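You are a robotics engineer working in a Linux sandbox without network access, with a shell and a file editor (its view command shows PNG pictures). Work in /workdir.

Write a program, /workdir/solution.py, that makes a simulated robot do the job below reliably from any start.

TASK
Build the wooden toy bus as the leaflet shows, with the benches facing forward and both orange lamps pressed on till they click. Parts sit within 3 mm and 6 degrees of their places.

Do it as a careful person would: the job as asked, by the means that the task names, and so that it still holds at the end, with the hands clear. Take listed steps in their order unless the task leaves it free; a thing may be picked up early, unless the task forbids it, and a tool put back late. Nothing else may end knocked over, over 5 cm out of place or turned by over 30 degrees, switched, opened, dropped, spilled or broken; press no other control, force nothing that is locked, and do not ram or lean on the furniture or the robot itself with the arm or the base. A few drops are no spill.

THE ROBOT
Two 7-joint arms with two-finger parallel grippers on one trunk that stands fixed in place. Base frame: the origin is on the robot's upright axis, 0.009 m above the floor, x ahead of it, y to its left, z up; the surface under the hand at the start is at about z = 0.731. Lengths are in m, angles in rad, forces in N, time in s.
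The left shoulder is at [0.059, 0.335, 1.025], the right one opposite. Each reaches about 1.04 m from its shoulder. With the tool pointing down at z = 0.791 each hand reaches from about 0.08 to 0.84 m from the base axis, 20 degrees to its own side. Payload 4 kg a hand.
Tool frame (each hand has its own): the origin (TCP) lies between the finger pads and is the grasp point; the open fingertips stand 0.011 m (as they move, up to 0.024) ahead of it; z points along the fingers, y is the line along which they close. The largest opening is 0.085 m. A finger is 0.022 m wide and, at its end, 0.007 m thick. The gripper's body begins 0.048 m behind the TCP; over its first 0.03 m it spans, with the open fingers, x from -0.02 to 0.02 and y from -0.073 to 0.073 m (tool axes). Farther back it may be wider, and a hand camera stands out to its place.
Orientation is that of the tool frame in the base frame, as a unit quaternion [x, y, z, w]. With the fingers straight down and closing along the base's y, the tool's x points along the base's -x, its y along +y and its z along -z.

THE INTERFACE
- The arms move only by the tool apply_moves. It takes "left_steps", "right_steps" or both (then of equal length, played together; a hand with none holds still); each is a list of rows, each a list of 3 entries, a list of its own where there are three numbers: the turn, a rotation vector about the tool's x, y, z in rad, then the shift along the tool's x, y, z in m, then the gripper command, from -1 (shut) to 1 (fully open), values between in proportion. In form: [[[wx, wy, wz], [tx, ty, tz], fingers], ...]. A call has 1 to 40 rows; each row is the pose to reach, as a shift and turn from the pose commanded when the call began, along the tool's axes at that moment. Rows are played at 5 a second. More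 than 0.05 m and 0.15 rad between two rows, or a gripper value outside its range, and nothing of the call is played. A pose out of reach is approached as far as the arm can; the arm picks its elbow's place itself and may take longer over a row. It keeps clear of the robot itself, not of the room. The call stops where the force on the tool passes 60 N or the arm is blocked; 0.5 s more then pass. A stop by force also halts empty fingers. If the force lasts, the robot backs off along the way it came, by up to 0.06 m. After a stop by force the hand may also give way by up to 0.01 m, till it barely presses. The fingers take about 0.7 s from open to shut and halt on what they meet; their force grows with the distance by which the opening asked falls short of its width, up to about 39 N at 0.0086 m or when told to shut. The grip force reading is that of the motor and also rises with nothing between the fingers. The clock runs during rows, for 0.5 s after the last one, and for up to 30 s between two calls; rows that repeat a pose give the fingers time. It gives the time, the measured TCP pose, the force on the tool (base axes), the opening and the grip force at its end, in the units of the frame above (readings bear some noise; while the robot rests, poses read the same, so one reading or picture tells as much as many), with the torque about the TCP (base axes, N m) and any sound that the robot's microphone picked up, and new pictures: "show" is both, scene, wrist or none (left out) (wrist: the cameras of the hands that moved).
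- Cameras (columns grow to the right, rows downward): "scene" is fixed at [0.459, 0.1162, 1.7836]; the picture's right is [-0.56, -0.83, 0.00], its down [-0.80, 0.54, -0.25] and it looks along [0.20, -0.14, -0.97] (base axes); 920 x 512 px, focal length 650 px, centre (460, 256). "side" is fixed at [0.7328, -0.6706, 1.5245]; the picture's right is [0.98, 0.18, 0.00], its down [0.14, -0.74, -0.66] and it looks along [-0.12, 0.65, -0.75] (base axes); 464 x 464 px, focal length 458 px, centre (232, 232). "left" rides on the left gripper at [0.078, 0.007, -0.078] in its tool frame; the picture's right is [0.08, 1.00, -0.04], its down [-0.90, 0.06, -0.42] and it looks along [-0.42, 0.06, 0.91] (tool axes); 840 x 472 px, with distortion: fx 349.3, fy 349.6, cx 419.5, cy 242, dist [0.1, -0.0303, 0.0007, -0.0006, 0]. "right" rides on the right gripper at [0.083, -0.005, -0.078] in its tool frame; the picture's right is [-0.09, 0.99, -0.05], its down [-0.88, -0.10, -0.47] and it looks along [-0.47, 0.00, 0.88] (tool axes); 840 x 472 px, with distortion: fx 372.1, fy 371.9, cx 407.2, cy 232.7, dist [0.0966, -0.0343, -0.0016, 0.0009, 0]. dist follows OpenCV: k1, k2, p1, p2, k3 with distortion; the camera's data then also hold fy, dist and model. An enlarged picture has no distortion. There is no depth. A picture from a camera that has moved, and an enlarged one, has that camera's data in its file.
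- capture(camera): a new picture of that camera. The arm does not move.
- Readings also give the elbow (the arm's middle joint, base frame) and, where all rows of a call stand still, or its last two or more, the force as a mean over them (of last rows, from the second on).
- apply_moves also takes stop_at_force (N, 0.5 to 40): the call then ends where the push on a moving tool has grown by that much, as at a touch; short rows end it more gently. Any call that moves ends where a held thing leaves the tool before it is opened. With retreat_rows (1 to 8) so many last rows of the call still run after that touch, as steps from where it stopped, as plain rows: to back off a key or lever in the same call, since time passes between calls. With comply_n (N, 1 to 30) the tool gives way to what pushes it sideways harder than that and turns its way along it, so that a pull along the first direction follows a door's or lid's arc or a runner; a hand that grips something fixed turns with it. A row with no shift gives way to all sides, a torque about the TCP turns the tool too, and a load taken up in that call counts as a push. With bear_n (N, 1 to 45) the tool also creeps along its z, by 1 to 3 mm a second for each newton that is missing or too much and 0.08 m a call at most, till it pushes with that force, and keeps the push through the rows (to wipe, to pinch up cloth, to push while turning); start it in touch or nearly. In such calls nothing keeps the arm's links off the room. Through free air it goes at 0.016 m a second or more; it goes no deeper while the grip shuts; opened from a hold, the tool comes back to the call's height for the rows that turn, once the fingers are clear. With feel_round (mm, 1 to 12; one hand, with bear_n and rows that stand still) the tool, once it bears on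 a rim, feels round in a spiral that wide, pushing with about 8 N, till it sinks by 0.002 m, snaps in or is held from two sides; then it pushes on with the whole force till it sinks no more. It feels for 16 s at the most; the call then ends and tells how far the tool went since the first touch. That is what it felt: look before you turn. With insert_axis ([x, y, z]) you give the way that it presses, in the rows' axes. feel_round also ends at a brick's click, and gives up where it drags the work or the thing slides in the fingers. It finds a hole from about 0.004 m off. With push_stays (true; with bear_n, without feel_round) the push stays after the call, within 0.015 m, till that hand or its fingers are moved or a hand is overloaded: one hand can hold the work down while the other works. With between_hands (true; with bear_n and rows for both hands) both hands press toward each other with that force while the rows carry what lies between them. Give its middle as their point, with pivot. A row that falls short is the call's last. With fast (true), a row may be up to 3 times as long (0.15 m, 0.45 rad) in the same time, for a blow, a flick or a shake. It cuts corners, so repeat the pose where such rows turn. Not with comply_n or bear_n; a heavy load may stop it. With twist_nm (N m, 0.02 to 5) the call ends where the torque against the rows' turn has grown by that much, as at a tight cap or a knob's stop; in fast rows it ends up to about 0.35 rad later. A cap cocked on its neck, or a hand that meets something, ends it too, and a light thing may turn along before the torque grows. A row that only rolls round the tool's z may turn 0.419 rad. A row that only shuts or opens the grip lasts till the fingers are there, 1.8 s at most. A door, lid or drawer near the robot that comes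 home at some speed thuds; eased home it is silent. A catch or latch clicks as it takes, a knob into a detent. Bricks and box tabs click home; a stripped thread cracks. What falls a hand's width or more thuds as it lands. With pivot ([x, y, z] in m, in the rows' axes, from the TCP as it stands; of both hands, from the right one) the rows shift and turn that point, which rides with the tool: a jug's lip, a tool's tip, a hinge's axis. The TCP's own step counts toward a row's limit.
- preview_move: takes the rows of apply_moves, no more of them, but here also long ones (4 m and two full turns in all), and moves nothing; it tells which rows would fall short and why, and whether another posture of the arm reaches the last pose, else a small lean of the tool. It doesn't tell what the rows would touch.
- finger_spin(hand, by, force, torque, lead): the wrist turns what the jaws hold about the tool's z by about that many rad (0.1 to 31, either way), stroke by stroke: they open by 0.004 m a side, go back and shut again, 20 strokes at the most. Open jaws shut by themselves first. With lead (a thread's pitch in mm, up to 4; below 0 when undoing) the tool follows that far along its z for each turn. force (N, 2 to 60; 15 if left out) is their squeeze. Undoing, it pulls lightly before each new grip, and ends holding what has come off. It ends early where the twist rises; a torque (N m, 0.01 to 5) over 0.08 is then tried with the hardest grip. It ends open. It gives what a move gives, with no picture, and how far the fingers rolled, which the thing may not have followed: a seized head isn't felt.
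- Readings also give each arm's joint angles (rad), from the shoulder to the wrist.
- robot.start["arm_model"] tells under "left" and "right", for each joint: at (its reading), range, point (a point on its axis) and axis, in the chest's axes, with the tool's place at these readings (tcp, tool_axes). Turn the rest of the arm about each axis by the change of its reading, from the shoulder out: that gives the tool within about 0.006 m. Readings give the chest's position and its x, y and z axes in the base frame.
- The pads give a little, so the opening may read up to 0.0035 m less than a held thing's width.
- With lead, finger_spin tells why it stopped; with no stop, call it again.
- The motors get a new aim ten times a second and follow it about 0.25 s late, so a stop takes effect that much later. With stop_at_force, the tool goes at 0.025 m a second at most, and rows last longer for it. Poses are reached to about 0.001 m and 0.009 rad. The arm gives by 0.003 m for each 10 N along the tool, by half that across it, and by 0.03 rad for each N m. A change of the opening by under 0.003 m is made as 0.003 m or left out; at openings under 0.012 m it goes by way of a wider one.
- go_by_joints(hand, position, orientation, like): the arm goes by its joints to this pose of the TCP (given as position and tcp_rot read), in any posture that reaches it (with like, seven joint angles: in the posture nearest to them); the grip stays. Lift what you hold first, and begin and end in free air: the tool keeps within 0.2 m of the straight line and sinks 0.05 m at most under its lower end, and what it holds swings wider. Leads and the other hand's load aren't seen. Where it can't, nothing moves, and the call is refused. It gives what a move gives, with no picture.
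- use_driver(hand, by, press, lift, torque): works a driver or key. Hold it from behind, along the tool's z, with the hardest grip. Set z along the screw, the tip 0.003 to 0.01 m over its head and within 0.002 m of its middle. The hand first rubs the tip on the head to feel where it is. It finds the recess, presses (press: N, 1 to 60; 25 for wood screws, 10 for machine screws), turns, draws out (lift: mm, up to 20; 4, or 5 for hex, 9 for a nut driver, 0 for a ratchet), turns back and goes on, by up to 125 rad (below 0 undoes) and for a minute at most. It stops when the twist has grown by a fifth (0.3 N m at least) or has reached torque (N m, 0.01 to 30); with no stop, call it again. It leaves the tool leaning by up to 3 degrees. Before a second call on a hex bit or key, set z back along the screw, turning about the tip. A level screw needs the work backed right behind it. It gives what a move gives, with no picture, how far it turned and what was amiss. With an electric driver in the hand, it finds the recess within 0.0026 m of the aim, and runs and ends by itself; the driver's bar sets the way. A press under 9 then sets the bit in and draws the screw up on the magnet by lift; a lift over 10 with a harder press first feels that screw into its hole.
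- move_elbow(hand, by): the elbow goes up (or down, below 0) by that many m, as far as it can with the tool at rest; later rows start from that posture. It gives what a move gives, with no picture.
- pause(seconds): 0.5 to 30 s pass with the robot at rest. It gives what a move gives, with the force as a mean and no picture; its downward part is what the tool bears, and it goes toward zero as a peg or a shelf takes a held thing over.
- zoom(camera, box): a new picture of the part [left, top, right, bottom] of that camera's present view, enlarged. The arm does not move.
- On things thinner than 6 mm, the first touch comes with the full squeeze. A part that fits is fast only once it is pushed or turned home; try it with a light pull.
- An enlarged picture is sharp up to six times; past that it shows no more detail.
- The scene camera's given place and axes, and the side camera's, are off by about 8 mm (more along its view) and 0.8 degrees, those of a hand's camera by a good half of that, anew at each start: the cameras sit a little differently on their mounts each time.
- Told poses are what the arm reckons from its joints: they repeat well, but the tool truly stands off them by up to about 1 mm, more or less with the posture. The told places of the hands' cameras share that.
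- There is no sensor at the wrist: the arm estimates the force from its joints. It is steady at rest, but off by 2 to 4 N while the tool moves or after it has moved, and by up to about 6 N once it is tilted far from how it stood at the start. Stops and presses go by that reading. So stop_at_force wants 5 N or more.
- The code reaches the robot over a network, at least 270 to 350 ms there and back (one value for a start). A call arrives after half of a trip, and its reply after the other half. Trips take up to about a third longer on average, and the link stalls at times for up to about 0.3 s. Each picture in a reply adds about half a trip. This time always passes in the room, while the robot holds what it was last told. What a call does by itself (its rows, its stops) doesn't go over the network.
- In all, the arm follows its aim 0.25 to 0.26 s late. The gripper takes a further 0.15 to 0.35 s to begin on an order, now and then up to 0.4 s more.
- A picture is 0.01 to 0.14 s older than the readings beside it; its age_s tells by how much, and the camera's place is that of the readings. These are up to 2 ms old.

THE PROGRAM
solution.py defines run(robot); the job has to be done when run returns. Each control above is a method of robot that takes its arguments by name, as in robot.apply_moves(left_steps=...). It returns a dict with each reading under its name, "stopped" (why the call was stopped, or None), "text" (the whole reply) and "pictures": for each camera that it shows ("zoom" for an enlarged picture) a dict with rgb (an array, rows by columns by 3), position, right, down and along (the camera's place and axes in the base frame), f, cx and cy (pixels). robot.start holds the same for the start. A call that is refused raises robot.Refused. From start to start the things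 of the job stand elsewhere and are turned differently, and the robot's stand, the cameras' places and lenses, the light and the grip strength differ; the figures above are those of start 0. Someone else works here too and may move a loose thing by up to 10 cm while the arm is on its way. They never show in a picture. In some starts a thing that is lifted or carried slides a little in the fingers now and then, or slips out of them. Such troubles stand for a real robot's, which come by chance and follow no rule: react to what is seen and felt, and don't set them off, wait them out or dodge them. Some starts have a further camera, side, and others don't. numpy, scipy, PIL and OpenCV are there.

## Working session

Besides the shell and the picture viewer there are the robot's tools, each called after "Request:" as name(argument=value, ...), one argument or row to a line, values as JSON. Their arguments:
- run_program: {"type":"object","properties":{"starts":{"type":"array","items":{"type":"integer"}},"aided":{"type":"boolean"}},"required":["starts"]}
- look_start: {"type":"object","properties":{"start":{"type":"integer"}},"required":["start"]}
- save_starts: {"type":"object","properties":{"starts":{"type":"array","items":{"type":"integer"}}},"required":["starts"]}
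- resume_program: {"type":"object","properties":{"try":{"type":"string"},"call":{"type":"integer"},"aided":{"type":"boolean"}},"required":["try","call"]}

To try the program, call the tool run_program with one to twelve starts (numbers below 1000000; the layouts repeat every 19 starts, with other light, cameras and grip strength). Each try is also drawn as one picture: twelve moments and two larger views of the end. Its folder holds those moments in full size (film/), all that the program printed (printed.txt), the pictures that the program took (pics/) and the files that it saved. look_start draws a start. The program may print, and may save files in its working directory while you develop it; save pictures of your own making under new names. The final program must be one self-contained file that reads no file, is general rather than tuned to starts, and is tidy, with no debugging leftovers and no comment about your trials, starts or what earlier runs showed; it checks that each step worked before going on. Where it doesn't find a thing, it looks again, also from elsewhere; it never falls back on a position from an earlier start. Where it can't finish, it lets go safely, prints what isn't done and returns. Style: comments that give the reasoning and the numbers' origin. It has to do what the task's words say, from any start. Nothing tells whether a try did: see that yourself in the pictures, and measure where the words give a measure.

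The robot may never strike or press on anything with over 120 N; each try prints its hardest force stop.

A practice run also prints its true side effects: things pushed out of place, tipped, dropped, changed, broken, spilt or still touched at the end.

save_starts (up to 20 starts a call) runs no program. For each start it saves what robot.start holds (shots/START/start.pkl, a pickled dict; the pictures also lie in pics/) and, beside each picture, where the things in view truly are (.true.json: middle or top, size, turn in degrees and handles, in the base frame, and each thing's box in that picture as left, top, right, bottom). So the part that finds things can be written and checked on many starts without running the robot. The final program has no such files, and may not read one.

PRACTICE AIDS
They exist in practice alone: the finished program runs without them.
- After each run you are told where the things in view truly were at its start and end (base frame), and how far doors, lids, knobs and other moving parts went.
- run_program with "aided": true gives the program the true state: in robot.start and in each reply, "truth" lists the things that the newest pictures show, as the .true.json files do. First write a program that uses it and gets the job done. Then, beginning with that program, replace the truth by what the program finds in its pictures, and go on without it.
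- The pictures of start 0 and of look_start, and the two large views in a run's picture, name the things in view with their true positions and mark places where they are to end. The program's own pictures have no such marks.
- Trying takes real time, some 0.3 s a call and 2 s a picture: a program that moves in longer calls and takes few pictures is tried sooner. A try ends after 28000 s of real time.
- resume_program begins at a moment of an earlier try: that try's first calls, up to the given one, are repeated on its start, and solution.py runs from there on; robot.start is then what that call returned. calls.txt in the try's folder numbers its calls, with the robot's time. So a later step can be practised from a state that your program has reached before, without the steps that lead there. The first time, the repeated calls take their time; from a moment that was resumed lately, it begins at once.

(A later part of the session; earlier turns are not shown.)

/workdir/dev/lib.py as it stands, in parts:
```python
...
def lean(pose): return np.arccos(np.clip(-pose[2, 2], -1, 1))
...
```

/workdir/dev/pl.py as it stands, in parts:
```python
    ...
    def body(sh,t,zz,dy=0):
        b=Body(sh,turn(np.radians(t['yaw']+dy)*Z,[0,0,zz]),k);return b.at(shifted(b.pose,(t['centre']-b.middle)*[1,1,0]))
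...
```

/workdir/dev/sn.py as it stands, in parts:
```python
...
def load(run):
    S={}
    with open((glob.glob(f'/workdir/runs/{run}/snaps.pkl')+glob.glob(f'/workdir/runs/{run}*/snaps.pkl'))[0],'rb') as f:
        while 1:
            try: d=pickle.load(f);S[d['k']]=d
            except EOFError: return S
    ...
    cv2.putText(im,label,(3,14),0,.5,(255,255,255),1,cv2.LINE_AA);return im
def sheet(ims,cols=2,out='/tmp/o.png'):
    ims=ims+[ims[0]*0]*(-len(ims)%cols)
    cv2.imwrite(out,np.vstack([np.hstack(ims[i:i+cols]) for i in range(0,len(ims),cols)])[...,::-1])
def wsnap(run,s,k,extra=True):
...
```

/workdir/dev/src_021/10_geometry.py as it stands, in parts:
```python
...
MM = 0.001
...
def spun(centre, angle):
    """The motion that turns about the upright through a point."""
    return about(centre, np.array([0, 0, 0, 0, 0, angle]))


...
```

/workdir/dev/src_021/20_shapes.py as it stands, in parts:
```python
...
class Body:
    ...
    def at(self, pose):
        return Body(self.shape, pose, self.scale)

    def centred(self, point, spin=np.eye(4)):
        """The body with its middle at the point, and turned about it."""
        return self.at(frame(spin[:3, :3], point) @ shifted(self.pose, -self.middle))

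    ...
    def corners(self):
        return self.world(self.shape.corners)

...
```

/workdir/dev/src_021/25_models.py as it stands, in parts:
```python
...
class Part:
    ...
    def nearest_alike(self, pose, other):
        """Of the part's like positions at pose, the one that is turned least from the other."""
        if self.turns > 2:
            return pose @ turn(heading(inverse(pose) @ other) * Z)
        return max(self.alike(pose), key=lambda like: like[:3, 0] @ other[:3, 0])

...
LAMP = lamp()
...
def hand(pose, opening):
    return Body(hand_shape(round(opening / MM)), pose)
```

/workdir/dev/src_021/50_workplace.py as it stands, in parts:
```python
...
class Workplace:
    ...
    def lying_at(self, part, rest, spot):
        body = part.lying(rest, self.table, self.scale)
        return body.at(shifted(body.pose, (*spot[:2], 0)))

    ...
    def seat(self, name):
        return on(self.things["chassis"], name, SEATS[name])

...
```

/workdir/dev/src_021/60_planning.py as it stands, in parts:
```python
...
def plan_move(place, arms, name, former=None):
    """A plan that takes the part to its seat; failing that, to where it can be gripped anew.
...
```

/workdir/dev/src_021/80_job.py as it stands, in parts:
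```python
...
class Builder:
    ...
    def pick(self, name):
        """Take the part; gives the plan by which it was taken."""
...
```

```bash
cd /workdir && cat > dev/mp.py <<'E'
# python3 dev/mp.py RUN START COLS pic pic ... -> /tmp/o.png  (raw pictures of a run)
import sys,cv2,json,numpy as np
d=f'/workdir/runs/{int(sys.argv[1]):03d}_start{sys.argv[2]}/pics/';cols=int(sys.argv[3]);ims=[]
for a in sys.argv[4:]:
    im=cv2.imread(d+f'{int(a):03d}_zoom.png');j=json.load(open(d+f'{int(a):03d}_zoom.json'));w=1400//cols
    im=cv2.resize(im,(w,int(w*.56)),interpolation=cv2.INTER_AREA)
    cv2.putText(im,a+' '+str(np.round(j['position'],2)),(3,14),0,.45,(255,255,255),1,cv2.LINE_AA);ims.append(im)
ims+=[ims[0]*0]*(-len(ims)%cols)
cv2.imwrite('/tmp/o.png',np.vstack([np.hstack(ims[i:i+cols]) for i in range(0,len(ims),cols)]))
E
python3 dev/mp.py 21 408 5 171 172 174 181 189 190 195 196 198 205 212 213 219 220 226 227 233 234 238 245 252 253 258 259 261 267 276 277 282 284; sed -n 95,252p src/25_models.py
```

```text
    for y in (0, 30, -30):
        holds += [Hold((4, y, 9), Z, 18, 8, 0.6), Hold((-11.5, y, 23), Z, 46, 9, 0.8),
                  Hold((-2, y, 9), X, 28, 7, 1.2)]
    # Tipped on its face, it can only be had by two opposite edges.
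    holds += [Hold((-2, y, 23), unit(46 * Z - 28 * X), 52.7, 7, 1.5) for y in (0, 25, -25)]
    return Part(Shape([seat, back], badges + holes), turns=1, depth=10,
                rests=[-Z, -X, 28 * X + 19 * Z, X, Y, -Y], holds=holds)


def lamp():
    shape = Shape([turned("orange", [(16, 0), (16, 17.4), (11.3, 22.6)])],
                  [(circle(8.4, 0), -Z), (circle(11.3, 22.6), Z)], spacing=1.2 * MM)
    return Part(shape, turns=ROUND, depth=10, rests=[X, -Z, Z],
                holds=[Hold((0, 0, 12), Y, 16, 7), Hold((0, 0, 11.3), Z, 22.6, 5, 0.5)])


def bonnet():
    shape = Shape([prism("blue", arch(45.8, 22, 35.8), 0, -30.9, 30.9)],
                  [(circle(8.6, 0, x), -Z) for x in (18, -18)])
    # Beside the lamps there is no room for a finger, so the sides are held behind them.
    return Part(shape, turns=2, depth=10, rests=[-Z, Z, Y, X],
                holds=[Hold((0, 0, 21), X, 61.8, 10), Hold((-14, 0, 16), Y, 45.8, 9, 0.2)])


def grille():
    shape = Shape([prism("silver", arch(46, 24.6, 40), 0, -4, 4, bevel=0.5), tenon(30, 0, -13)],
                  on_both_faces(oblong(38, 24.6, 0), 0, 8, 16.5))
    return Part(shape, turns=2, depth=13, rests=[X],
                holds=[Hold((0, 0, 18), Y, 46, 11), Hold((0, 0, 29), X, 8, 8)])


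def panel(colour, foot, marks):
    board = box(colour, 8, 86, 0, 80, bevel=0.8)
    return Part(Shape([board, tenon(foot, 0, -13), tenon(40, 80, 92)], marks),
                turns=2, depth=13, rests=[X],
                holds=[Hold((0, 0, 72), X, 8, 11), Hold((0, 0, 62), Y, 86, 11, 1),
                       Hold((0, 0, 86), Y, 40, 4, 1.5), Hold((0, 0, 8), X, 8, 11, 1)])


def roof():
    # It is wider than the fingers open, so it is held by a rail. The two middle pegs come second,
    # as they give the pads a mere 6 mm to hold on to. The board's corners serve to turn it over.
    holds = [*(Hold((0, y, 17), Y, 8, 7) for y in (46, -46)), Hold((-3, 0, 13), X, 50, 3.5, 1.2),
             *(Hold((x, y, 4), Z, 8, 5, 1.5) for x in (98, -98) for y in (45, -45))]
    return Part(roof_shape(), turns=1, depth=12, rests=[-Z, Z, Y, -Y], holds=holds)


def drum():
    shape = Shape([turned("red", [(32, 0), (32, 31)]), turned("white", [(33.2, 31), (33.2, 34.3)])],
                  [(circle(14.6, 0), -Z)])
    return Part(shape, turns=ROUND, depth=10, rests=[-Z, X, Z], holds=[Hold((0, 0, 22), Y, 33, 10)])


def trunk():
    straps = [(oblong(22, 3.6, 34, y=y), Z) for y in (14, -14)]
    shape = Shape([box("brown", 22, 47.7, 0, 33.7, bevel=1.8)], [(oblong(11.6, 11.6, 0), -Z), *straps])
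    return Part(shape, turns=2, depth=10, rests=[-Z, X, Y, Z],
                holds=[Hold((0, 0, 23), X, 22, 10), Hold((0, 0, 23), Y, 48, 10, 0.1),
                       Hold((0, 0, 17), Z, 34, 9, 0.3)])


def bale():
    rings = [oblong(*size) for size in
             ((27, 40, 0), (28, 41.6, 7.5), (28, 41.6, 23), (22, 41.6, 32), (4, 44, 39))]
    shape = Shape([Block("straw", rings[:4]), Block("straw", rings[3:])], [(oblong(10.6, 10.6, 0), -Z)])
    return Part(shape, turns=2, depth=10, rests=[-Z, X, Y],
                holds=[Hold((0, 0, 18), X, 28, 9, 0.1), Hold((0, 0, 23), Y, 43, 10)])


def churn():
    profiles = [(30, 0), (30, 28), (18, 36)], [(18, 36), (18, 41)], [(22, 41), (22, 45)]
    shape = Shape([turned("silver", profile) for profile in profiles], [(circle(14.6, 0), -Z)])
    return Part(shape, turns=ROUND, depth=10, rests=[-Z, X, Z], holds=[Hold((0, 0, 19), Y, 30, 12)])


def ladder():
    gaps = [mark for i in range(5) for mark in on_both_faces(oblong(22, 11, 0), 0, 8, -11.5 - 16 * i)]
    shape = Shape([box("orange", 8, 50, 0, 18, bevel=1), tenon(34, 0, -95, "orange")], gaps)
    return Part(shape, turns=2, depth=95, rests=[X],
                holds=[Hold((0, 0, 10), X, 8, 7.5), Hold((0, 0, 10), Y, 50, 7.5),
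                       Hold((0, 0, -35), Y, 34, 7, 1)])


def sign():
    shape = Shape([box("red", 8, 80, 0, 26, bevel=1), tenon(30, 0, -8)])
    return Part(shape, turns=2, depth=8, rests=[X],
                holds=[Hold((0, 0, 16), X, 8, 10), Hold((0, 0, 14), Y, 80, 10, 0.6)])


CHASSIS = chassis_shape()
RACK = Shape([box("wood", 196, 96, 0, 20, bevel=0.5)])
RACK_PLACES = {"back panel": (-84, 0, 20), "windscreen": (-42, 0, 20), "ladder": (0, 0, 101),
               "grille": (42, 0, 20), "sign": (84, 0, 20)}  # Each slot is cut for its own part.
LEAFLET = Shape([prism("white", [(0, 0), (140, 252), (180, 0)], 1, -200, 200)], spacing=6 * MM)

LAMP = lamp()
WINDOWS = [mark for y in (19.8, -19.8) for mark in on_both_faces(oblong(32, 30, 0, y), 0, 8, 56.5)]
PARTS = {
    **{colour + " bench": bench(colour) for colour in ("red", "yellow", "blue", "green")},
    "left lamp": LAMP, "right lamp": LAMP, "bonnet": bonnet(), "grille": grille(),
    "back panel": panel("green", 60, on_both_faces(circle(66, 0), 0, 8, 40)),
    "windscreen": panel("white", 50, WINDOWS),
    "roof": roof(), "drum": drum(), "trunk": trunk(), "bale": bale(), "churn": churn(),
    "ladder": ladder(), "sign": sign(),
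}

# The steps 2 to 8 as the kit's leaflet prints them, each part with its seat on the chassis.
BENCHES = ("green bench", "red bench", "blue bench", "yellow bench")
LUGGAGE = ("drum", "trunk", "bale", "churn")
ROOF_X, ROOF_TOP = -41, 88
SEATS = {
    **{name: (x, 0, 0) for name, x in zip(BENCHES, BENCH_PLACES)},
    "left lamp": LAMP_PLACES[0], "right lamp": LAMP_PLACES[1],
    "grille": (130, 0, 0), "bonnet": (90, 0, 0),
    "back panel": (-132, 0, 0), "windscreen": (50, 0, 0),
    "roof": (ROOF_X, 0, 80),
    **{name: (ROOF_X + x, 0, ROOF_TOP) for name, x in zip(LUGGAGE, LUGGAGE_PLACES)},
    "ladder": (ROOF_X - 110, 0, ROOF_TOP), "sign": (ROOF_X + 109, 0, ROOF_TOP),
}


def fingertip(opening):
    """How far the tips stand ahead of the TCP: each finger swings on a link of 57.5 mm."""
    return np.sqrt(0.0575 ** 2 - (opening / 2 - 0.0057) ** 2) - 0.033


def pads(opening_mm):
    """The two finger pads: 22 x 37.5 x 6.5 mm, their corners rounded by 5.4 mm."""
    inner, tip = opening_mm / 2, fingertip(opening_mm * MM) / MM
    half = [(11, tip - 37.5), *((5.6 + 5.4 * np.cos(a), tip - 5.4 + 5.4 * np.sin(a))
                                for a in np.linspace(0, np.pi / 2, 5))]
    outline = half + [(-x, z) for x, z in half[::-1]]
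    return [prism("black", outline, 1, way * inner, way * (inner + 6.5)) for way in (1, -1)]


@functools.cache
def hand_shape(opening_mm):
    """Fingers, body, camera and wrist in the tool frame, traced from pictures of the hand."""
    inner, tip = opening_mm / 2, fingertip(opening_mm * MM) / MM
    links = [(inner, tip - 37), (inner + 15, tip - 37), (inner + 33, tip - 45),
             (66 + opening_mm / 16, -61 - opening_mm / 3), (40, -100), (0, -80)]
    links = np.array(links)[ConvexHull(links).vertices]
    blocks = [*pads(opening_mm), box("black", 40, 50, -102, -48),
              box("black", 26, 36, -122, -83, x=-43), box("black", 44, 42, -130, -78, x=82),
              box("white", 44, 96, -170, -135, x=58), turned("white", [(76, -101), (94, -355)])]
    for way in (1, -1):
        blocks += [box("black", 15, 7.5, tip - 38, tip - 6, y=way * (inner + 10.25)),
                   prism("black", links * (way, 1), 0, -18, 18)]
    return Shape(blocks, spacing=8 * MM)


OPEN_PADS = Shape(pads(85.2), spacing=1.5 * MM)


def hand(pose, opening):
    return Body(hand_shape(round(opening / MM)), pose)
```

View /tmp/o.png

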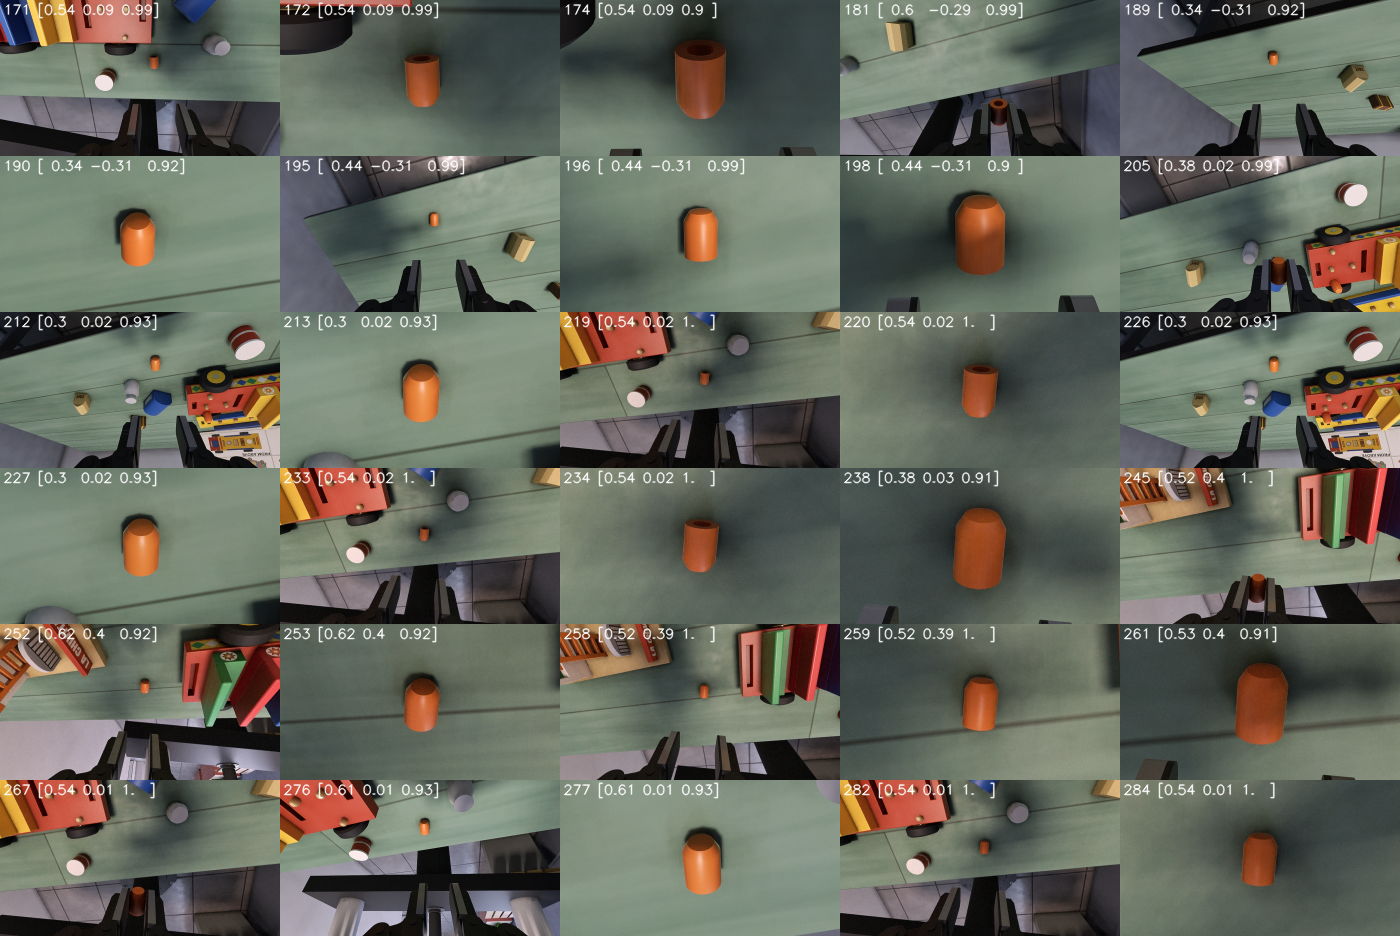

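```bash
cd /workdir && cat dev/lib.py dev/pr.py; for r in 017_start313 019_start28; do echo $r; grep -n "lamp" runs/$r/log.txt | cut -c1-140; done; sed -n 1,24p src/25_models.py; grep -n "class Part" -A48 src/20_shapes.py src/25_models.py | cut -d- -f3- | cut -c1-110
```

```text
import os
os.environ["OPENBLAS_NUM_THREADS"]="1"
import glob,pickle,sys,os
sys.path.insert(0,'/workdir')
for f in sorted(glob.glob('/workdir/src/*.py')): exec(compile(open(f).read(),f,'exec'))
from tr import truth
from mont import mont
np.set_printoptions(precision=2,suppress=True,linewidth=200)
def rectify(v,pose,xr,yr,ppm=4,ax=(0,1),grid=10):
    xs=np.arange(xr[0],xr[1],1/ppm);ys=np.arange(yr[1],yr[0],-1/ppm)
    P=np.zeros((len(ys),len(xs),3));P[...,ax[0]]=xs*MM;P[...,ax[1]]=ys[:,None]*MM
    im=u8(v.sample(v.rgb,apply(pose,P)));o=im.copy()
    if grid:
        for x in range(-400,400,grid):
            u=int(round((x-xr[0])*ppm));cv2.line(o,(u,0),(u,len(ys)),(255,255,255) if x else (0,255,255),1)
            w=int(round((yr[1]-x)*ppm));cv2.line(o,(0,w),(len(xs),w),(255,255,255) if x else (0,255,255),1)
        im=cv2.addWeighted(im,.7,o,.3,0)
        for x in range(-400,400,2*grid):
            cv2.putText(im,str(x),(int((x-xr[0])*ppm)-8,10),0,.35,(255,255,0));cv2.putText(im,str(x),(0,int((yr[1]-x)*ppm)+3),0,.35,(255,255,0))
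    return im
def overlay(v,bodies,others=(),im=None):
    im=u8(v.rgb) if im is None else im
    for b in bodies:
        p,a,bold=v.edges(b,[*others,*bodies]);bold=bold>.5
        for u,bo in zip(v.project(p),bold):
            if abs(u).max()<5000: cv2.circle(im,(int(u[0]*8),int(u[1]*8)),7,(0,255,255) if bo else (255,0,255),-1,cv2.LINE_AA,3)
    return im
def tool(r,side): return frame(Rotation.from_quat(r[side+'_tcp_rot']).as_matrix(),r[side+'_position'])

def u8(x): return np.uint8(np.clip(x*255,0,255))
def mkview(p,mount=np.eye(4),gain=None):
    im=p['rgb'].reshape(-1,3)[::7].astype(float);g=(im[:,1]>im[:,0]*1.02)&(im[:,1]>im[:,2])
    if gain is None: gain=1.
    return View(np.clip(p['rgb']*gain/255,0,1).astype(np.float32),camera_pose(p)@mount,p['f'],np.array([p['cx'],p['cy']])-.5)
TN={'chassis':'toy bus chassis','bonnet':'blue toy bonnet','back panel':'green back panel','windscreen':'white windscreen frame','ladder':'orange toy ladder','grille':'silver toy grille','sign':'red roof sign','roof':'yellow toy roof','drum':'red toy drum','trunk':'brown toy trunk','bale':'toy coffee bale','churn':'silver toy churn',**{c+' bench':c+' toy bench' for c in('red','green','blue','yellow')}}
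class FakeCam:
    def __init__(s,n): s.name=n;s.arm=n!='scene';s.mount=np.eye(4);s.doubt=np.repeat([0.008,0.014],3)*(1 if n=='scene' else .6)
def lean(pose): return np.arccos(np.clip(-pose[2, 2], -1, 1))
import json
def pic(f):
    p=json.load(open(f[:-4]+'.json'));p['rgb']=cv2.imread(f)[...,::-1];return p
# planner on all rests, at open places
from pl import *
from scipy.spatial.transform import Rotation
for s in map(int,sys.argv[2:]):
    w,arms=world(s);rng=np.random.default_rng(s);out=[]
    for n in SEATS:
        if n in w.things and re.search(sys.argv[1],n):
            part=PARTS[n];home=w.things[n].middle;o=[]
            for rest in part.rests:
                spot=next(free_spots(w,part,Obstacles(w,n),home));b=part.lying(rest,w.table,w.scale)
                w.things[n]=b.at(turn(rng.uniform(0,6.3)*Z,(*spot,0))@b.pose);t=time.time();c=''
                for i in range(5):
                    P=plan_move(w,arms,n)
                    if not P: c+='X';break
                    c+=P.arm.side[0]
                    if P.final: break
                    w.things[n]=P.put.body
                o.append(c+(f'{time.time()-t:.0f}' if time.time()-t>10 else ''))
            out.append(n.split()[0]+' '+','.join(o))
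        w.things[n]=w.seat(n)
    print(s,round(w.scale,2),' | '.join(out),flush=True)
017_start313
019_start28
81:[132 297] plan left lamp left 3.3 w15 o31 lean 60/30  1s
83:[136 306] plan left lamp left 3.3 w15 o31 lean 60/30  0s
99:[158 355] MOUNTED left lamp wall 417 cpu 49
100:[158 355] plan right lamp right 0.8 w15 o31 lean 0/0 RELAY 1s
102:[163 373] plan right lamp right 0.7 w15 o31 lean 0/0 RELAY 1s
105:[168 384] DROP right lamp rise [467.   59.6 885.1]
112:[184 415] EXAMINE right lamp True flat [490.8  15.5 753.6] 0.97 [491.3  16.4 753.6] [ 1.  0. -0.] 5s true  #54 #55 #56
113:[184 415] plan right lamp right 3.1 w15 o31 lean 30/60  0s
115:[189 433] plan right lamp right 2.9 w15 o31 lean 30/60  0s
131:[213 493] MOUNTED right lamp wall 567 cpu 59
# ---------------------------------------------------------------------------
# The kit. Sizes are in mm, measured in enlarged pictures from several sides, for
# a kit whose chassis is 286 mm long; the kit at hand is scaled to what is seen.
# Each part is described as it sits on the bus: x forward, z up, and the origin
# in the face that it rests on.
# ---------------------------------------------------------------------------

def tenon(wide, root, end, colour="wood"):
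    """A tongue 8 mm thick, chamfered by 1.6 mm over its last 2.8 mm."""
    neck = end - np.sign(end - root) * 2.8
    return Block(colour, [oblong(8, wide, root), oblong(8, wide, neck), oblong(4.8, wide - 3.2, end)])


def arch(wide, shoulder, top):
    """An outline with straight sides up to the shoulder, and half an ellipse above."""
    return [(wide / 2, 0), *((wide / 2 * np.cos(a), shoulder + (top - shoulder) * np.sin(a))
                             for a in np.linspace(0, np.pi, 13)), (-wide / 2, 0)]


def on_both_faces(outline, axis, apart, z):
    """A level outline, stood up on two opposite faces at the height z."""
    upright = np.array(outline)[:, :2] + (0, z)
    return [(np.insert(upright, axis, way * apart / 2, axis=1), way * np.eye(3)[axis])
            for way in (1, -1)]
src/25_models.py:61:class Part:
    """A kind of part: its shape, and how it is handled.

    turns: in how many ways, turned about z, it fits its seat and looks the same.
    depth: how far it slides onto its pegs or into its slot.
    rests: the directions in it that can point down where it lies loose, the usual one first.
    """

    def __init__(self, shape, turns, depth, rests, holds):
        self.shape, self.turns, self.depth = shape, turns, depth * MM
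        self.rests, self.holds = unit(np.array(rests, float)), holds

    def alike(self, pose):
        return [pose @ turn(2 * np.pi * i / self.turns * Z) for i in range(self.turns)]

    def nearest_alike(self, pose, other):
        """Of the part's like positions at pose, the one that is turned least from the other."""
        if self.turns > 2:
            return pose @ turn(heading(inverse(pose) @ other) * Z)
        return max(self.alike(pose), key=lambda like: like[:3, 0] @ other[:3, 0])

    def lying(self, rest, level, scale):
        """The part on that side on a level surface, its middle over the origin."""
        body = Body(self.shape, tipped(rest), scale)
        return body.at(shifted(body.pose, (*-body.middle[:2], level - body.corners()[:, 2].min())))


def bench(colour):
    seat = box(colour, 28, 86, 0, 18, x=-2, bevel=0.8)
    back = box(colour, 9, 86, 18, 46, x=-11.5, bevel=2)
    badges = on_both_faces(circle(15.5, 0), 1, 86, 9)
    holes = [(circle(8.6, 0, y=y), -Z) for y in (25, -25)]
    holds = [Hold((-11.5, 0, 35), X, 9, 10), Hold((-5, 0, 14), Y, 86, 9, 1),
             *(Hold((-11.5, y, 34), X, 9, 11, 0.6) for y in (30, -30))]
    for y in (0, 30, -30):
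        holds += [Hold((4, y, 9), Z, 18, 8, 0.6), Hold((-11.5, y, 23), Z, 46, 9, 0.8),
                  Hold((-2, y, 9), X, 28, 7, 1.2)]
    # Tipped on its face, it can only be had by two opposite edges.
    holds += [Hold((-2, y, 23), unit(46 * Z - 28 * X), 52.7, 7, 1.5) for y in (0, 25, -25)]
    return Part(Shape([seat, back], badges + holes), turns=1, depth=10,
                rests=[-Z, -X, 28 * X + 19 * Z, X, Y, -Y], holds=holds)


def lamp():
    shape = Shape([turned("orange", [(16, 0), (16, 17.4), (11.3, 22.6)])],
                  [(circle(8.4, 0), -Z), (circle(11.3, 22.6), Z)], spacing=1.2 * MM)
    return Part(shape, turns=ROUND, depth=10, rests=[X, -Z, Z],
                holds=[Hold((0, 0, 12), Y, 16, 7), Hold((0, 0, 11.3), Z, 22.6, 5, 0.5)])
grep: runs/017_start313/log.txt: No such file or directory
```

```bash
cd /workdir && grep -n "^\[1[5-9][0-9] " runs/019_start28/log.txt | cut -c1-120 | sed -n 1,30p; cat dev/pl.py | head -60
```

```text
94:[153 343]  follow chassis [ 0.1 -0.3 -0.2  0.1 -0.5 -1.1] 0.83 #47
95:[153 343]  seated True [ -0.2   0.1   1.1 -13.1  -0.3   1.3] 0.47/0.47 #48
96:[156 350]   bear 8 True [  1.2  -0.4 -10.4   4.2   0.9   0.8] [-0.7, 0.2, 8.5]
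97:[157 353]   > apply_moves {'bear_n': 18} heard: snap
98:[157 353]   bear 18 True [ 0.4 -1.4 -1.2 -3.5 -5.2 -0. ] [-2.6, -0.1, 17.8]
99:[158 355] MOUNTED left lamp wall 417 cpu 49
100:[158 355] plan right lamp right 0.8 w15 o31 lean 0/0 RELAY 1s
101:[163 373]  confirm 0.97/0.97 #49
102:[163 373] plan right lamp right 0.7 w15 o31 lean 0/0 RELAY 1s
103:[165 376]  near [ 0.1 -0.1  0.2  0.  -0.  -2. ] 0.91 #50
104:[166 380]   guarded True [-0.  -0.1 -0.1 -2.  -0.3 -1.4] [-0.5, -0.2, -0.5]
105:[168 384] DROP right lamp rise [467.   59.6 885.1]
106:[169 386]   > apply_moves {} heard: thud
108:[178 401]  follow chassis [-0.6  1.7  0.3 -2.5 -1.   0.3] 0.84 #51
109:[178 401]  follow rack [-0.8  1.1 -0.   1.  -0.7  4.8] 0.65 #52
110:[178 401] find roof 1.01 1s [682.8 262.6 759.3] #53
111:[178 401] survey done 15s
112:[184 415] EXAMINE right lamp True flat [490.8  15.5 753.6] 0.97 [491.3  16.4 753.6] [ 1.  0. -0.] 5s true  #54 #55 #
113:[184 415] plan right lamp right 3.1 w15 o31 lean 30/60  0s
114:[189 433]  confirm 0.96/0.96 #57
115:[189 433] plan right lamp right 2.9 w15 o31 lean 30/60  0s
116:[191 437]  near [-0.  -0.1  0.1  0.  -0.  -0.1] 0.95 #58
117:[192 440]   guarded True [0.  0.1 0.6 0.  1.7 0.5] [-0.4, 0.3, 0.5]
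118:[194 445]  picked width 14.7 15.2
119:[197 454]  grip [ 0.5 -0.6  0.3  1.5  2.3 -0.2] 0.80 #59
120:[197 454]  follow chassis [-0.1 -0.2  0.4  1.2  0.3 -1. ] 0.88 #60
121:[199 456]  grip [ 0.1  0.   0.1  0.2 -0.5  0.5] 0.92 #61
122:[199 456]  follow chassis [-0.  -0.1  0.1  0.8  0.6  0.1] 0.90 #62
from lib import *
import time,types
def world(s,rng=None):
    T=truth(s);w=Workplace();k=w.scale=T['toy bus chassis']['size'][0]/.286;z=w.table=T['yellow toy roof']['foot_top_z'][0]
    def body(sh,t,zz,dy=0):
        b=Body(sh,turn(np.radians(t['yaw']+dy)*Z,[0,0,zz]),k);return b.at(shifted(b.pose,(t['centre']-b.middle)*[1,1,0]))
    c=w.things['chassis']=body(CHASSIS,T[TN['chassis']],z+k*DECK_HEIGHT)
    t=T[TN['ladder']];r=w.things['rack']=body(RACK,t,z,90)
    for n,p in RACK_PLACES.items(): w.things[n]=Body(PARTS[n].shape,frame(r.pose[:3,:3],r.world(np.array(p)*MM)),k)
    for n in PARTS:
        if n not in w.things and TN.get(n) in T:
            t=T[TN[n]];e=np.ptp(PARTS[n].shape.corners,axis=0);w.things[n]=body(PARTS[n].shape,t,z,(90 if (t['size'][0]>t['size'][1])!=(e[0]>e[1]) else 0)+(rng.uniform(0,360) if rng and n!='roof' else 0))
    x=min(b.middle[0] for b in w.things.values())-.05;w.outline=np.float32([[x,-.8],[1.1,-.8],[1.1,.8],[x,.8]])[:,None]
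    g=np.random.default_rng(s)
    for n in('left lamp','right lamp'):
        while 1:
            b=LAMP.lying(X,z,k);b=b.at(turn(g.uniform(0,6.3)*Z,[g.uniform(x+.05,.85),g.uniform(-.55,0),0])@b.pose)
            if Obstacles(w).gaps(b).min()>.0099: break
        w.things[n]=b
    rob=types.SimpleNamespace(start=pickle.load(open(f'shots/{s}/start.pkl','rb')))
    return w,[Arm(rob,'left'),Arm(rob,'right')]
lean=lambda p:np.arccos(np.clip(-p[2,2],-1,1))
if __name__=='__main__':
  for s in map(int,sys.argv[1:]):
    w,arms=world(s);c=w.things['chassis'];out=[];t0=time.time()
    for n,p in SEATS.items():
        seat=Body(PARTS[n].shape,frame(c.pose[:3,:3],c.world(np.array(p)*MM)),w.scale);t1=time.time()
        if n in w.things:
            try:
                P=plan_move(w,arms,n);o=f"{P.arm.side[0]}{P.cost:.1f} w{P.grip.width*1e3:.0f} {np.degrees(lean(P.pick.path[-1])):.0f}/{np.degrees(lean(P.put.path[-1])):.0f}"+('' if P.final else ' RELAY')
                if P.cost>.9 or not P.final or time.time()-t1>5: out.append(f'{n}: {o} {time.time()-t1:.0f}s')
            except Setback as e: out.append('FAIL '+str(e))
        w.things[n]=seat
    print(s,round(time.time()-t0),' | '.join(out),flush=True)
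```

```bash
cd /workdir && cat > dev/lp.py <<'E'
from sn import *
import time
w,arms,S=wsnap(19,28,49)
n='right lamp';print(w.things[n].middle,w.things[n].pose[:3,2],w.scale,w.table,w.seat(n).middle)
ln=lambda p:round(np.degrees(lean(p)))
def show(P): return f'{P.arm.side} {P.cost:.1f} {ln(P.pick.path[-1])}/{ln(P.put.path[-1])} final={P.final} to {P.put.body.middle} axis {P.put.body.pose[:3,2]}'
rng=np.random.default_rng(0)
for i in range(8):
    P=plan_move(w,arms,n);print(i,show(P))
    b=w.things[n];a=b.pose[:3,2]
    # as confirm would give it: the model's own resting pose, turned to the same heading
    l=w.lying_at(LAMP,LAMP.rests[0],b.middle)
    if abs(a[2])<.5:
        ang=np.arctan2(a[1],a[0])-np.arctan2(l.pose[1,2],l.pose[0,2])+rng.normal()*.02
        w.things[n]=l.at(spun(l.middle,ang)@l.pose);print('   dz',(w.things[n].middle-b.middle)*1e3,w.things[n].pose[2,:3],b.pose[2,:3])
    P=plan_move(w,arms,n,P);print('  ',show(P))
    if P.final: break
    w.things[n]=P.put.body
E
timeout 500 python3 dev/lp.py; grep -n "ROUND\b" src/*.py | head -3; grep -n "^STANDING\|^FLOATING\|^ASKEW\|^SNUG\|^TUMBLED" src/*.py
```

```text
[0.47 0.06 0.75] [-0.96 -0.3  -0.  ] 0.9490374877196228 0.7460746531893889 [0.51 0.11 0.8 ]
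0 left 0.6 0/0 final=False to [0.46 0.02 0.75] axis [-1.  0.  0.]
   dz [ 0.   -0.    0.03] [-1.  0.  0.] [-1. -0. -0.]
   right 2.9 30/60 final=True to [0.51 0.11 0.8 ] axis [-0. -0.  1.]
src/25_models.py:58:ROUND = 24  # A round part is tried in steps of 15 degrees.
src/25_models.py:107:    return Part(shape, turns=ROUND, depth=10, rests=[X, -Z, Z],
src/25_models.py:145:    return Part(shape, turns=ROUND, depth=10, rests=[-Z, X, Z], holds=[Hold((0, 0, 22), Y, 33, 10)])
src/30_vision.py:23:SNUG = np.diag([0.5 * MM, 0.5 * MM, 0.5 * MM, 0.01, 0.01, 0.01])
src/30_vision.py:24:STANDING = np.diag([0.01, 0.01, 0.7 * MM, 0.003, 0.003, 0.2])
src/30_vision.py:25:FLOATING = np.diag([0.02, 0.02, 0.03, 0.01, 0.01, 0.2])
src/30_vision.py:26:ASKEW = np.diag([0.005, 0.005, MM, 0.04, 0.04, 0.06])
src/30_vision.py:27:TUMBLED = np.diag([0.01, 0.01, 0.01, 0.3, 0.3, 0.3])
```

```bash
cd /workdir && cat > dev/lp2.py <<'E'
from sn import *
import time
w,arms,S=wsnap(19,28,49)
n='right lamp'
ln=lambda p:round(np.degrees(lean(p)))
def show(P): return f'{P.arm.side} {P.cost:.1f} {ln(P.pick.path[-1])}/{ln(P.put.path[-1])} final={P.final} to {P.put.body.middle} floor {(hand(P.pick.path[-1],P.grip.width).corners()[:,2].min()-w.table)*1e3:.2f} gripcost {P.grip.cost}'
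P=plan_move(w,arms,n);b=P.put.body
for dz in (0.3,0,-.1,-.2,-.4,-.6,-1):
    w.things[n]=b.centred(b.middle+dz*MM*Z);print(dz,show(plan_move(w,arms,n)))
E
timeout 500 python3 dev/lp2.py; grep -n "^def fit\b" -A42 src/30_vision.py; grep -n "^def locate\b" -A22 src/30_vision.py
```

```text
0.3 right 2.9 30/60 final=True to [0.51 0.11 0.8 ] floor 1.32 gripcost 0.5
0 right 2.9 30/60 final=True to [0.51 0.11 0.8 ] floor 1.02 gripcost 0.5
-0.1 left 0.6 0/0 final=False to [0.44 0.4  0.75] floor 3.92 gripcost 0.5
-0.2 left 0.6 0/0 final=False to [0.44 0.4  0.75] floor 3.82 gripcost 0.5
-0.4 left 0.6 0/0 final=False to [0.44 0.4  0.75] floor 3.62 gripcost 0.5
-0.6 left 0.6 0/0 final=False to [0.44 0.4  0.75] floor 3.42 gripcost 0.5
-1 left 0.6 0/0 final=False to [0.44 0.4  0.75] floor 3.02 gripcost 0.5
181:def fit(bodies, views, others, freedom, reach):
182-    """Move the bodies as one till their edges lie on those of the pictures.
183-
184-    The columns of freedom are the twists that they may make, one standard deviation each.
185-    """
186-    state = np.zeros(6)
187-    centre = bodies[0].middle
188-    while reach > 0.7 * MM:
189-        rows = []
190-        for view, body in itertools.product(views, bodies):
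191-            points, across, weights = view.edges(body, [*others, *bodies])
192-            offsets, strength = view.edge_offsets(points, across, reach)
193-            rows.append((edge_rates(points, across, centre) @ freedom, offsets, weights * strength))
194-        step = robust_step(*map(np.concatenate, zip(*rows)), state, reach)
195-        state += step
196-        bodies = moved(bodies, about(centre, freedom @ step))
197-        reach *= 0.7
198-    return bodies
199-
200-
201-def edge_agreement(bodies, views, others, known=0 * Y):
202-    """The share of the bodies' edges that the pictures show where they should be.
203-
204-    Edges count less where they only tell the place along a direction in which it is known.
205-    """
206-    rows = []
207-    for view, body in itertools.product(views, bodies):
208-        points, across, kinds = view.edges(body, [*others, *bodies])
209-        tolerance = max(0.7 * MM, 0.9 * view.grain(body.middle))
210-        offsets, strength = view.edge_offsets(points, across, 2.5 * tolerance)
211-        rows.append((kinds, kinds * (1 - 0.6 * (across @ known) ** 2),
212-                     np.minimum(2.5 * strength, 1) * np.exp(-(offsets / tolerance) ** 2)))
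213-    kinds, weights, found = map(np.concatenate, zip(*rows))
214-    # A few points count for little. A hole that shows may be all that tells a part's underside.
215-    marks = found[kinds == MARK]
216-    return weights @ found / (weights.sum() + 5) + 0.1 * (marks - 0.5).sum() / (len(marks) + 5)
217-
218-
219-def colour_agreement(bodies, views, others):
220-    """The share of the bodies' surface that has its paint's colour in the pictures."""
221-    matches = [np.zeros(3)]
222-    for view, body in itertools.product(views, bodies):
223-        points, colours = view.skin(body, [*others, *bodies])
314:def locate(bodies, view, others, freedom, reach):
315-    """The best pose within reach, in any heading, as (agreement, bodies).
316-
317-    Benches, lamps, roof and chassis look nearly the same from both ends, so the best
318-    guess and its opposite are both fitted before they are compared.
319-    """
320-    results = search(bodies, view, others, reach, 2 * np.pi * np.arange(48) / 48)
321-    best = max(range(48), key=lambda i: results[i][0])
322-    opposite = max((i % 48 for i in range(best + 22, best + 27)), key=lambda i: results[i][0])
323-    return best_fits([results[best][1], results[opposite][1]], [view], others, freedom,
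324-                     max(3 * MM, bodies[0].radius / 12))[0]
325-
326-
327-def locate_askew(body, views, others, floor):
328-    """Poses near the body's at any angle, from several views, as (agreement, bodies), the best first."""
329-    # The golden angle spreads directions evenly over a sphere.
330-    downs = [rotation(2.4 * i * Z) @ (np.sqrt(1 - z * z), 0, z)
331-             for i, z in enumerate(np.linspace(-1, 1, 80))]
332-    trials = [[body.centred(body.middle, turn(angle * Z) @ tipped(down))]
333-              for down in (X, -X, Y, -Y, *downs) for angle in np.arange(24) * np.pi / 12]
334-    shifts = MM * lattice(*[range(-36, 37, 4)] * 3)
335-    lowest = np.array([trial.corners()[:, 2].min() for trial, in trials])
336-    total = np.float32(np.add.outer(lowest, shifts[:, 2]) > floor - 6 * MM)
```

```bash
cd /workdir && ls runs/021_start436/pics | grep png | tail -75 | cut -c1-3 | tr '\n' ' '; echo; awk '$1>385{printf "%s:%s:%s ", $1,$2,substr($4,1,2)}' runs/021_start436/calls.txt; echo; ls runs/021_start430/pics | grep png | sed -n 20,60p | cut -c1-3 | tr '\n' ' '
```

```text
409 411 417 419 427 430 431 433 439 441 448 452 453 455 462 463 464 465 466 468 470 472 475 477 479 481 483 485 488 490 492 494 496 498 501 503 505 507 509 511 513 516 518 520 522 524 526 528 530 533 536 539 541 543 546 548 550 552 555 558 560 562 566 568 570 572 574 577 579 581 585 587 589 591 593 
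386:902.5:ap 387:904.5:ap 388:907.3:ap 389:909.5:ap 390:910.5:ap 391:910.9:zo 392:913.5:ap 393:913.8:zo 394:916.1:ap 395:917.4:ap 396:920.8:ap 397:922.7:ap 398:924.2:ap 399:925.9:ap 400:926.2:zo 401:930.9:ap 402:932.9:ap 403:933.2:zo 404:933.7:zo 405:936.6:ap 406:936.9:zo 407:940.2:ap 408:942.3:ap 409:945.6:ap 410:947.1:ap 411:949.3:ap 412:953.4:go 413:953.8:zo 414:954.3:zo 415:954.7:zo 416:955.3:zo 417:955.7:zo 418:967.8:go 419:968.1:zo 420:969.7:ap 421:970.0:zo 422:971.6:ap 423:971.9:zo 424:1005.1:ap 425:1005.4:zo 426:1007.7:ap 427:1008.0:zo 428:1009.6:ap 429:1010.0:zo 430:1043.4:ap 431:1043.7:zo 432:1045.3:ap 433:1045.6:zo 434:1047.3:ap 435:1047.6:zo 436:1080.5:ap 437:1080.9:zo 438:1083.2:ap 439:1083.5:zo 440:1086.0:ap 441:1086.3:zo 442:1118.8:ap 443:1119.2:zo 444:1120.8:ap 445:1121.1:zo 446:1123.4:ap 447:1123.7:zo 448:1156.6:ap 449:1156.9:zo 450:1159.3:ap 451:1159.6:zo 452:1161.4:ap 453:1161.7:zo 454:1195.4:ap 455:1195.8:zo 456:1202.0:ap 457:1202.3:zo 458:1204.7:ap 459:1205.0:zo 460:1206.8:ap 461:1207.2:zo 462:1238.1:ap 463:1238.5:zo 464:1245.9:ap 465:1246.2:zo 466:1254.4:ap 467:1254.8:zo 468:1256.5:ap 469:1256.9:zo 470:1258.5:ap 471:1258.8:zo 472:1291.7:ap 473:1292.0:zo 474:1300.1:ap 475:1300.4:zo 476:1302.8:ap 477:1303.2:zo 478:1305.0:ap 479:1305.3:zo 480:1336.2:go 481:1341.1:go 482:1341.4:zo 483:1353.3:go 484:1357.2:go 485:1357.6:zo 486:1359.2:ap 487:1359.5:zo 488:1361.1:ap 489:1361.4:zo 490:1396.3:ap 491:1396.7:zo 492:1403.2:ap 493:1403.5:zo 494:1405.1:ap 495:1405.4:zo 496:1408.0:ap 497:1408.3:zo 498:1438.3:go 499:1443.4:ap 500:1443.8:zo 501:1454.9:ap 502:1459.2:go 503:1459.5:zo 504:1461.1:ap 505:1461.5:zo 506:1463.1:ap 507:1463.5:zo 508:1498.4:go 509:1503.4:go 510:1503.7:zo 511:1511.2:ap 512:1511.6:zo 513:1513.2:ap 514:1513.5:zo 515:1515.0:ap 516:1515.4:zo 517:1546.8:ap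 518:1547.1:zo 519:1557.3:ap 520:1561.4:go 521:1561.7:zo 522:1563.3:ap 523:1563.6:zo 524:1565.1:ap 525:1565.5:zo 526:1600.4:go 527:1603.5:ap 528:1603.8:zo 529:1612.8:ap 530:1613.1:zo 531:1622.5:ap 532:1622.9:zo 533:1625.3:ap 534:1625.7:zo 535:1627.4:ap 536:1627.7:zo 537:1662.8:go 
039 042 050 052 061 065 066 072 073 075 085 092 093 096 101 102 103 104 105 109 110 112 117 118 119 120 121 124 125 128 132 133 134 135 137 140 141 144 153 155 163 
```

View /workdir/runs/021_start436/film.png

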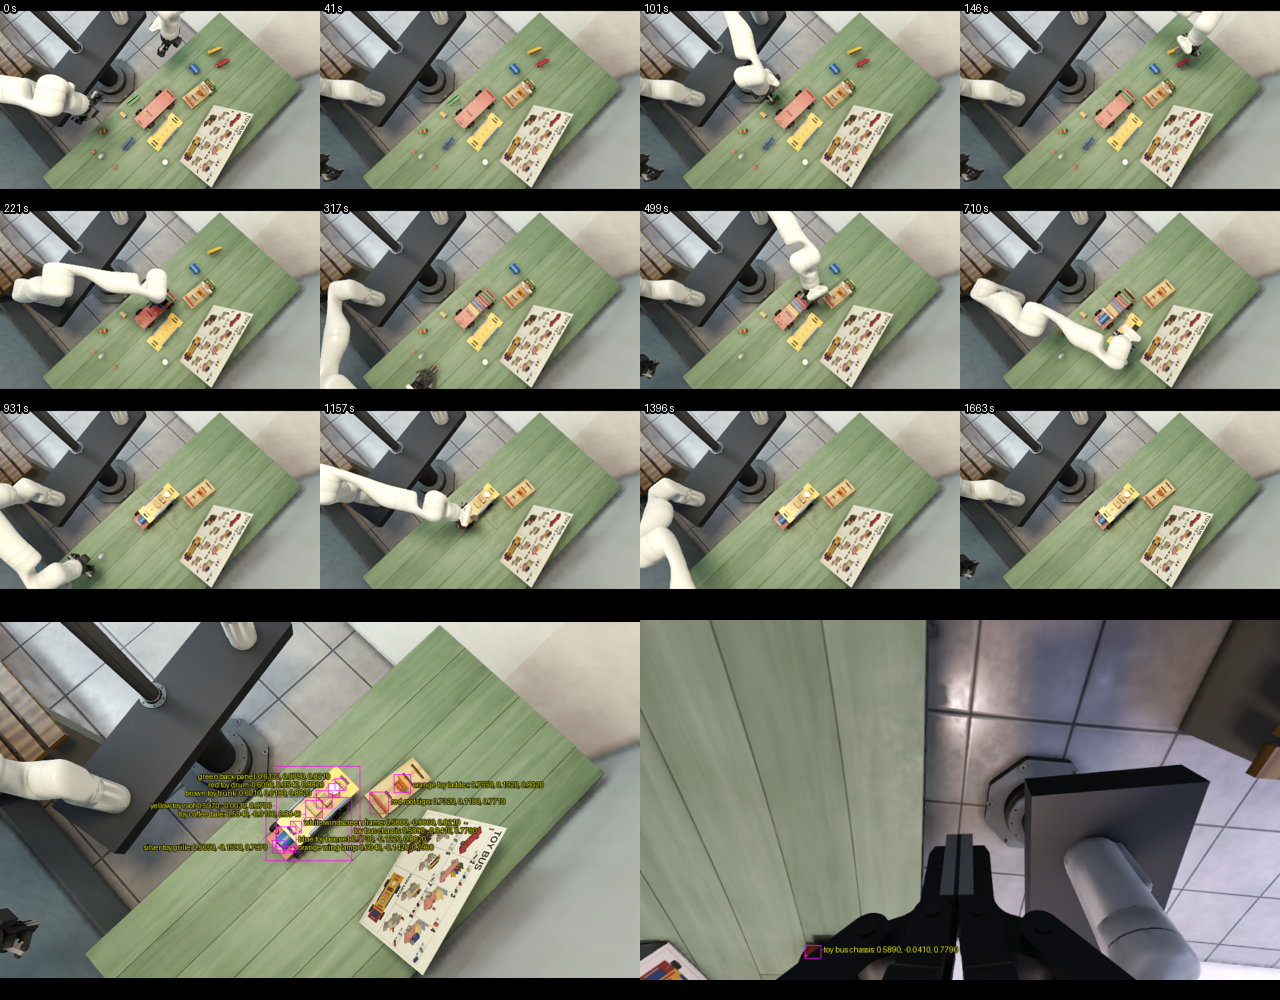

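```bash
cd /workdir && python3 dev/mp.py 21 430 4 65 66 72 73 75 85 92 93 96 109 110 112 124 125 128 140 141 144 153 155; awk '$1>50 && $1<130{printf "%s:%s:%s ", $1,$2,substr($4,1,2)}' runs/021_start430/calls.txt
```

```text
51:139.5:go 52:141.8:ap 53:142.2:zo 54:142.7:zo 55:147.0:ap 56:147.3:zo 57:151.4:ap 58:153.2:ap 59:156.0:ap 60:160.9:go 61:165.1:go 62:166.2:ap 63:166.6:zo 64:169.0:ap 65:171.8:ap 66:173.7:ap 67:176.1:ap 68:178.3:ap 69:178.6:zo 70:179.1:zo 71:182.9:ap 72:183.2:zo 73:186.7:ap 74:189.4:ap 75:194.1:go 76:194.4:zo 77:194.8:zo 78:195.3:zo 79:195.8:zo 80:196.2:zo 81:203.7:go 82:205.1:ap 83:205.4:zo 84:205.9:zo 85:209.4:ap 86:209.7:zo 87:213.1:ap 88:215.8:ap 89:220.6:go 90:220.9:zo 91:221.3:zo 92:221.8:zo 93:222.2:zo 94:222.7:zo 95:230.0:go 96:231.3:ap 97:231.6:zo 98:232.1:zo 99:235.9:ap 100:236.2:zo 101:239.4:ap 102:242.1:ap 103:246.8:go 104:247.1:zo 105:247.5:zo 106:248.0:zo 107:248.4:zo 108:248.9:zo 109:256.2:go 110:257.5:ap 111:257.8:zo 112:258.2:zo 113:261.7:ap 114:262.0:zo 115:265.4:ap 116:267.4:ap 117:269.8:ap 118:277.9:go 119:286.0:go 120:287.2:ap 121:287.5:zo 122:289.7:ap 123:290.0:zo 124:291.6:ap 125:292.8:ap 126:296.2:ap 127:297.8:ap 128:299.2:ap 129:300.7:ap 
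```

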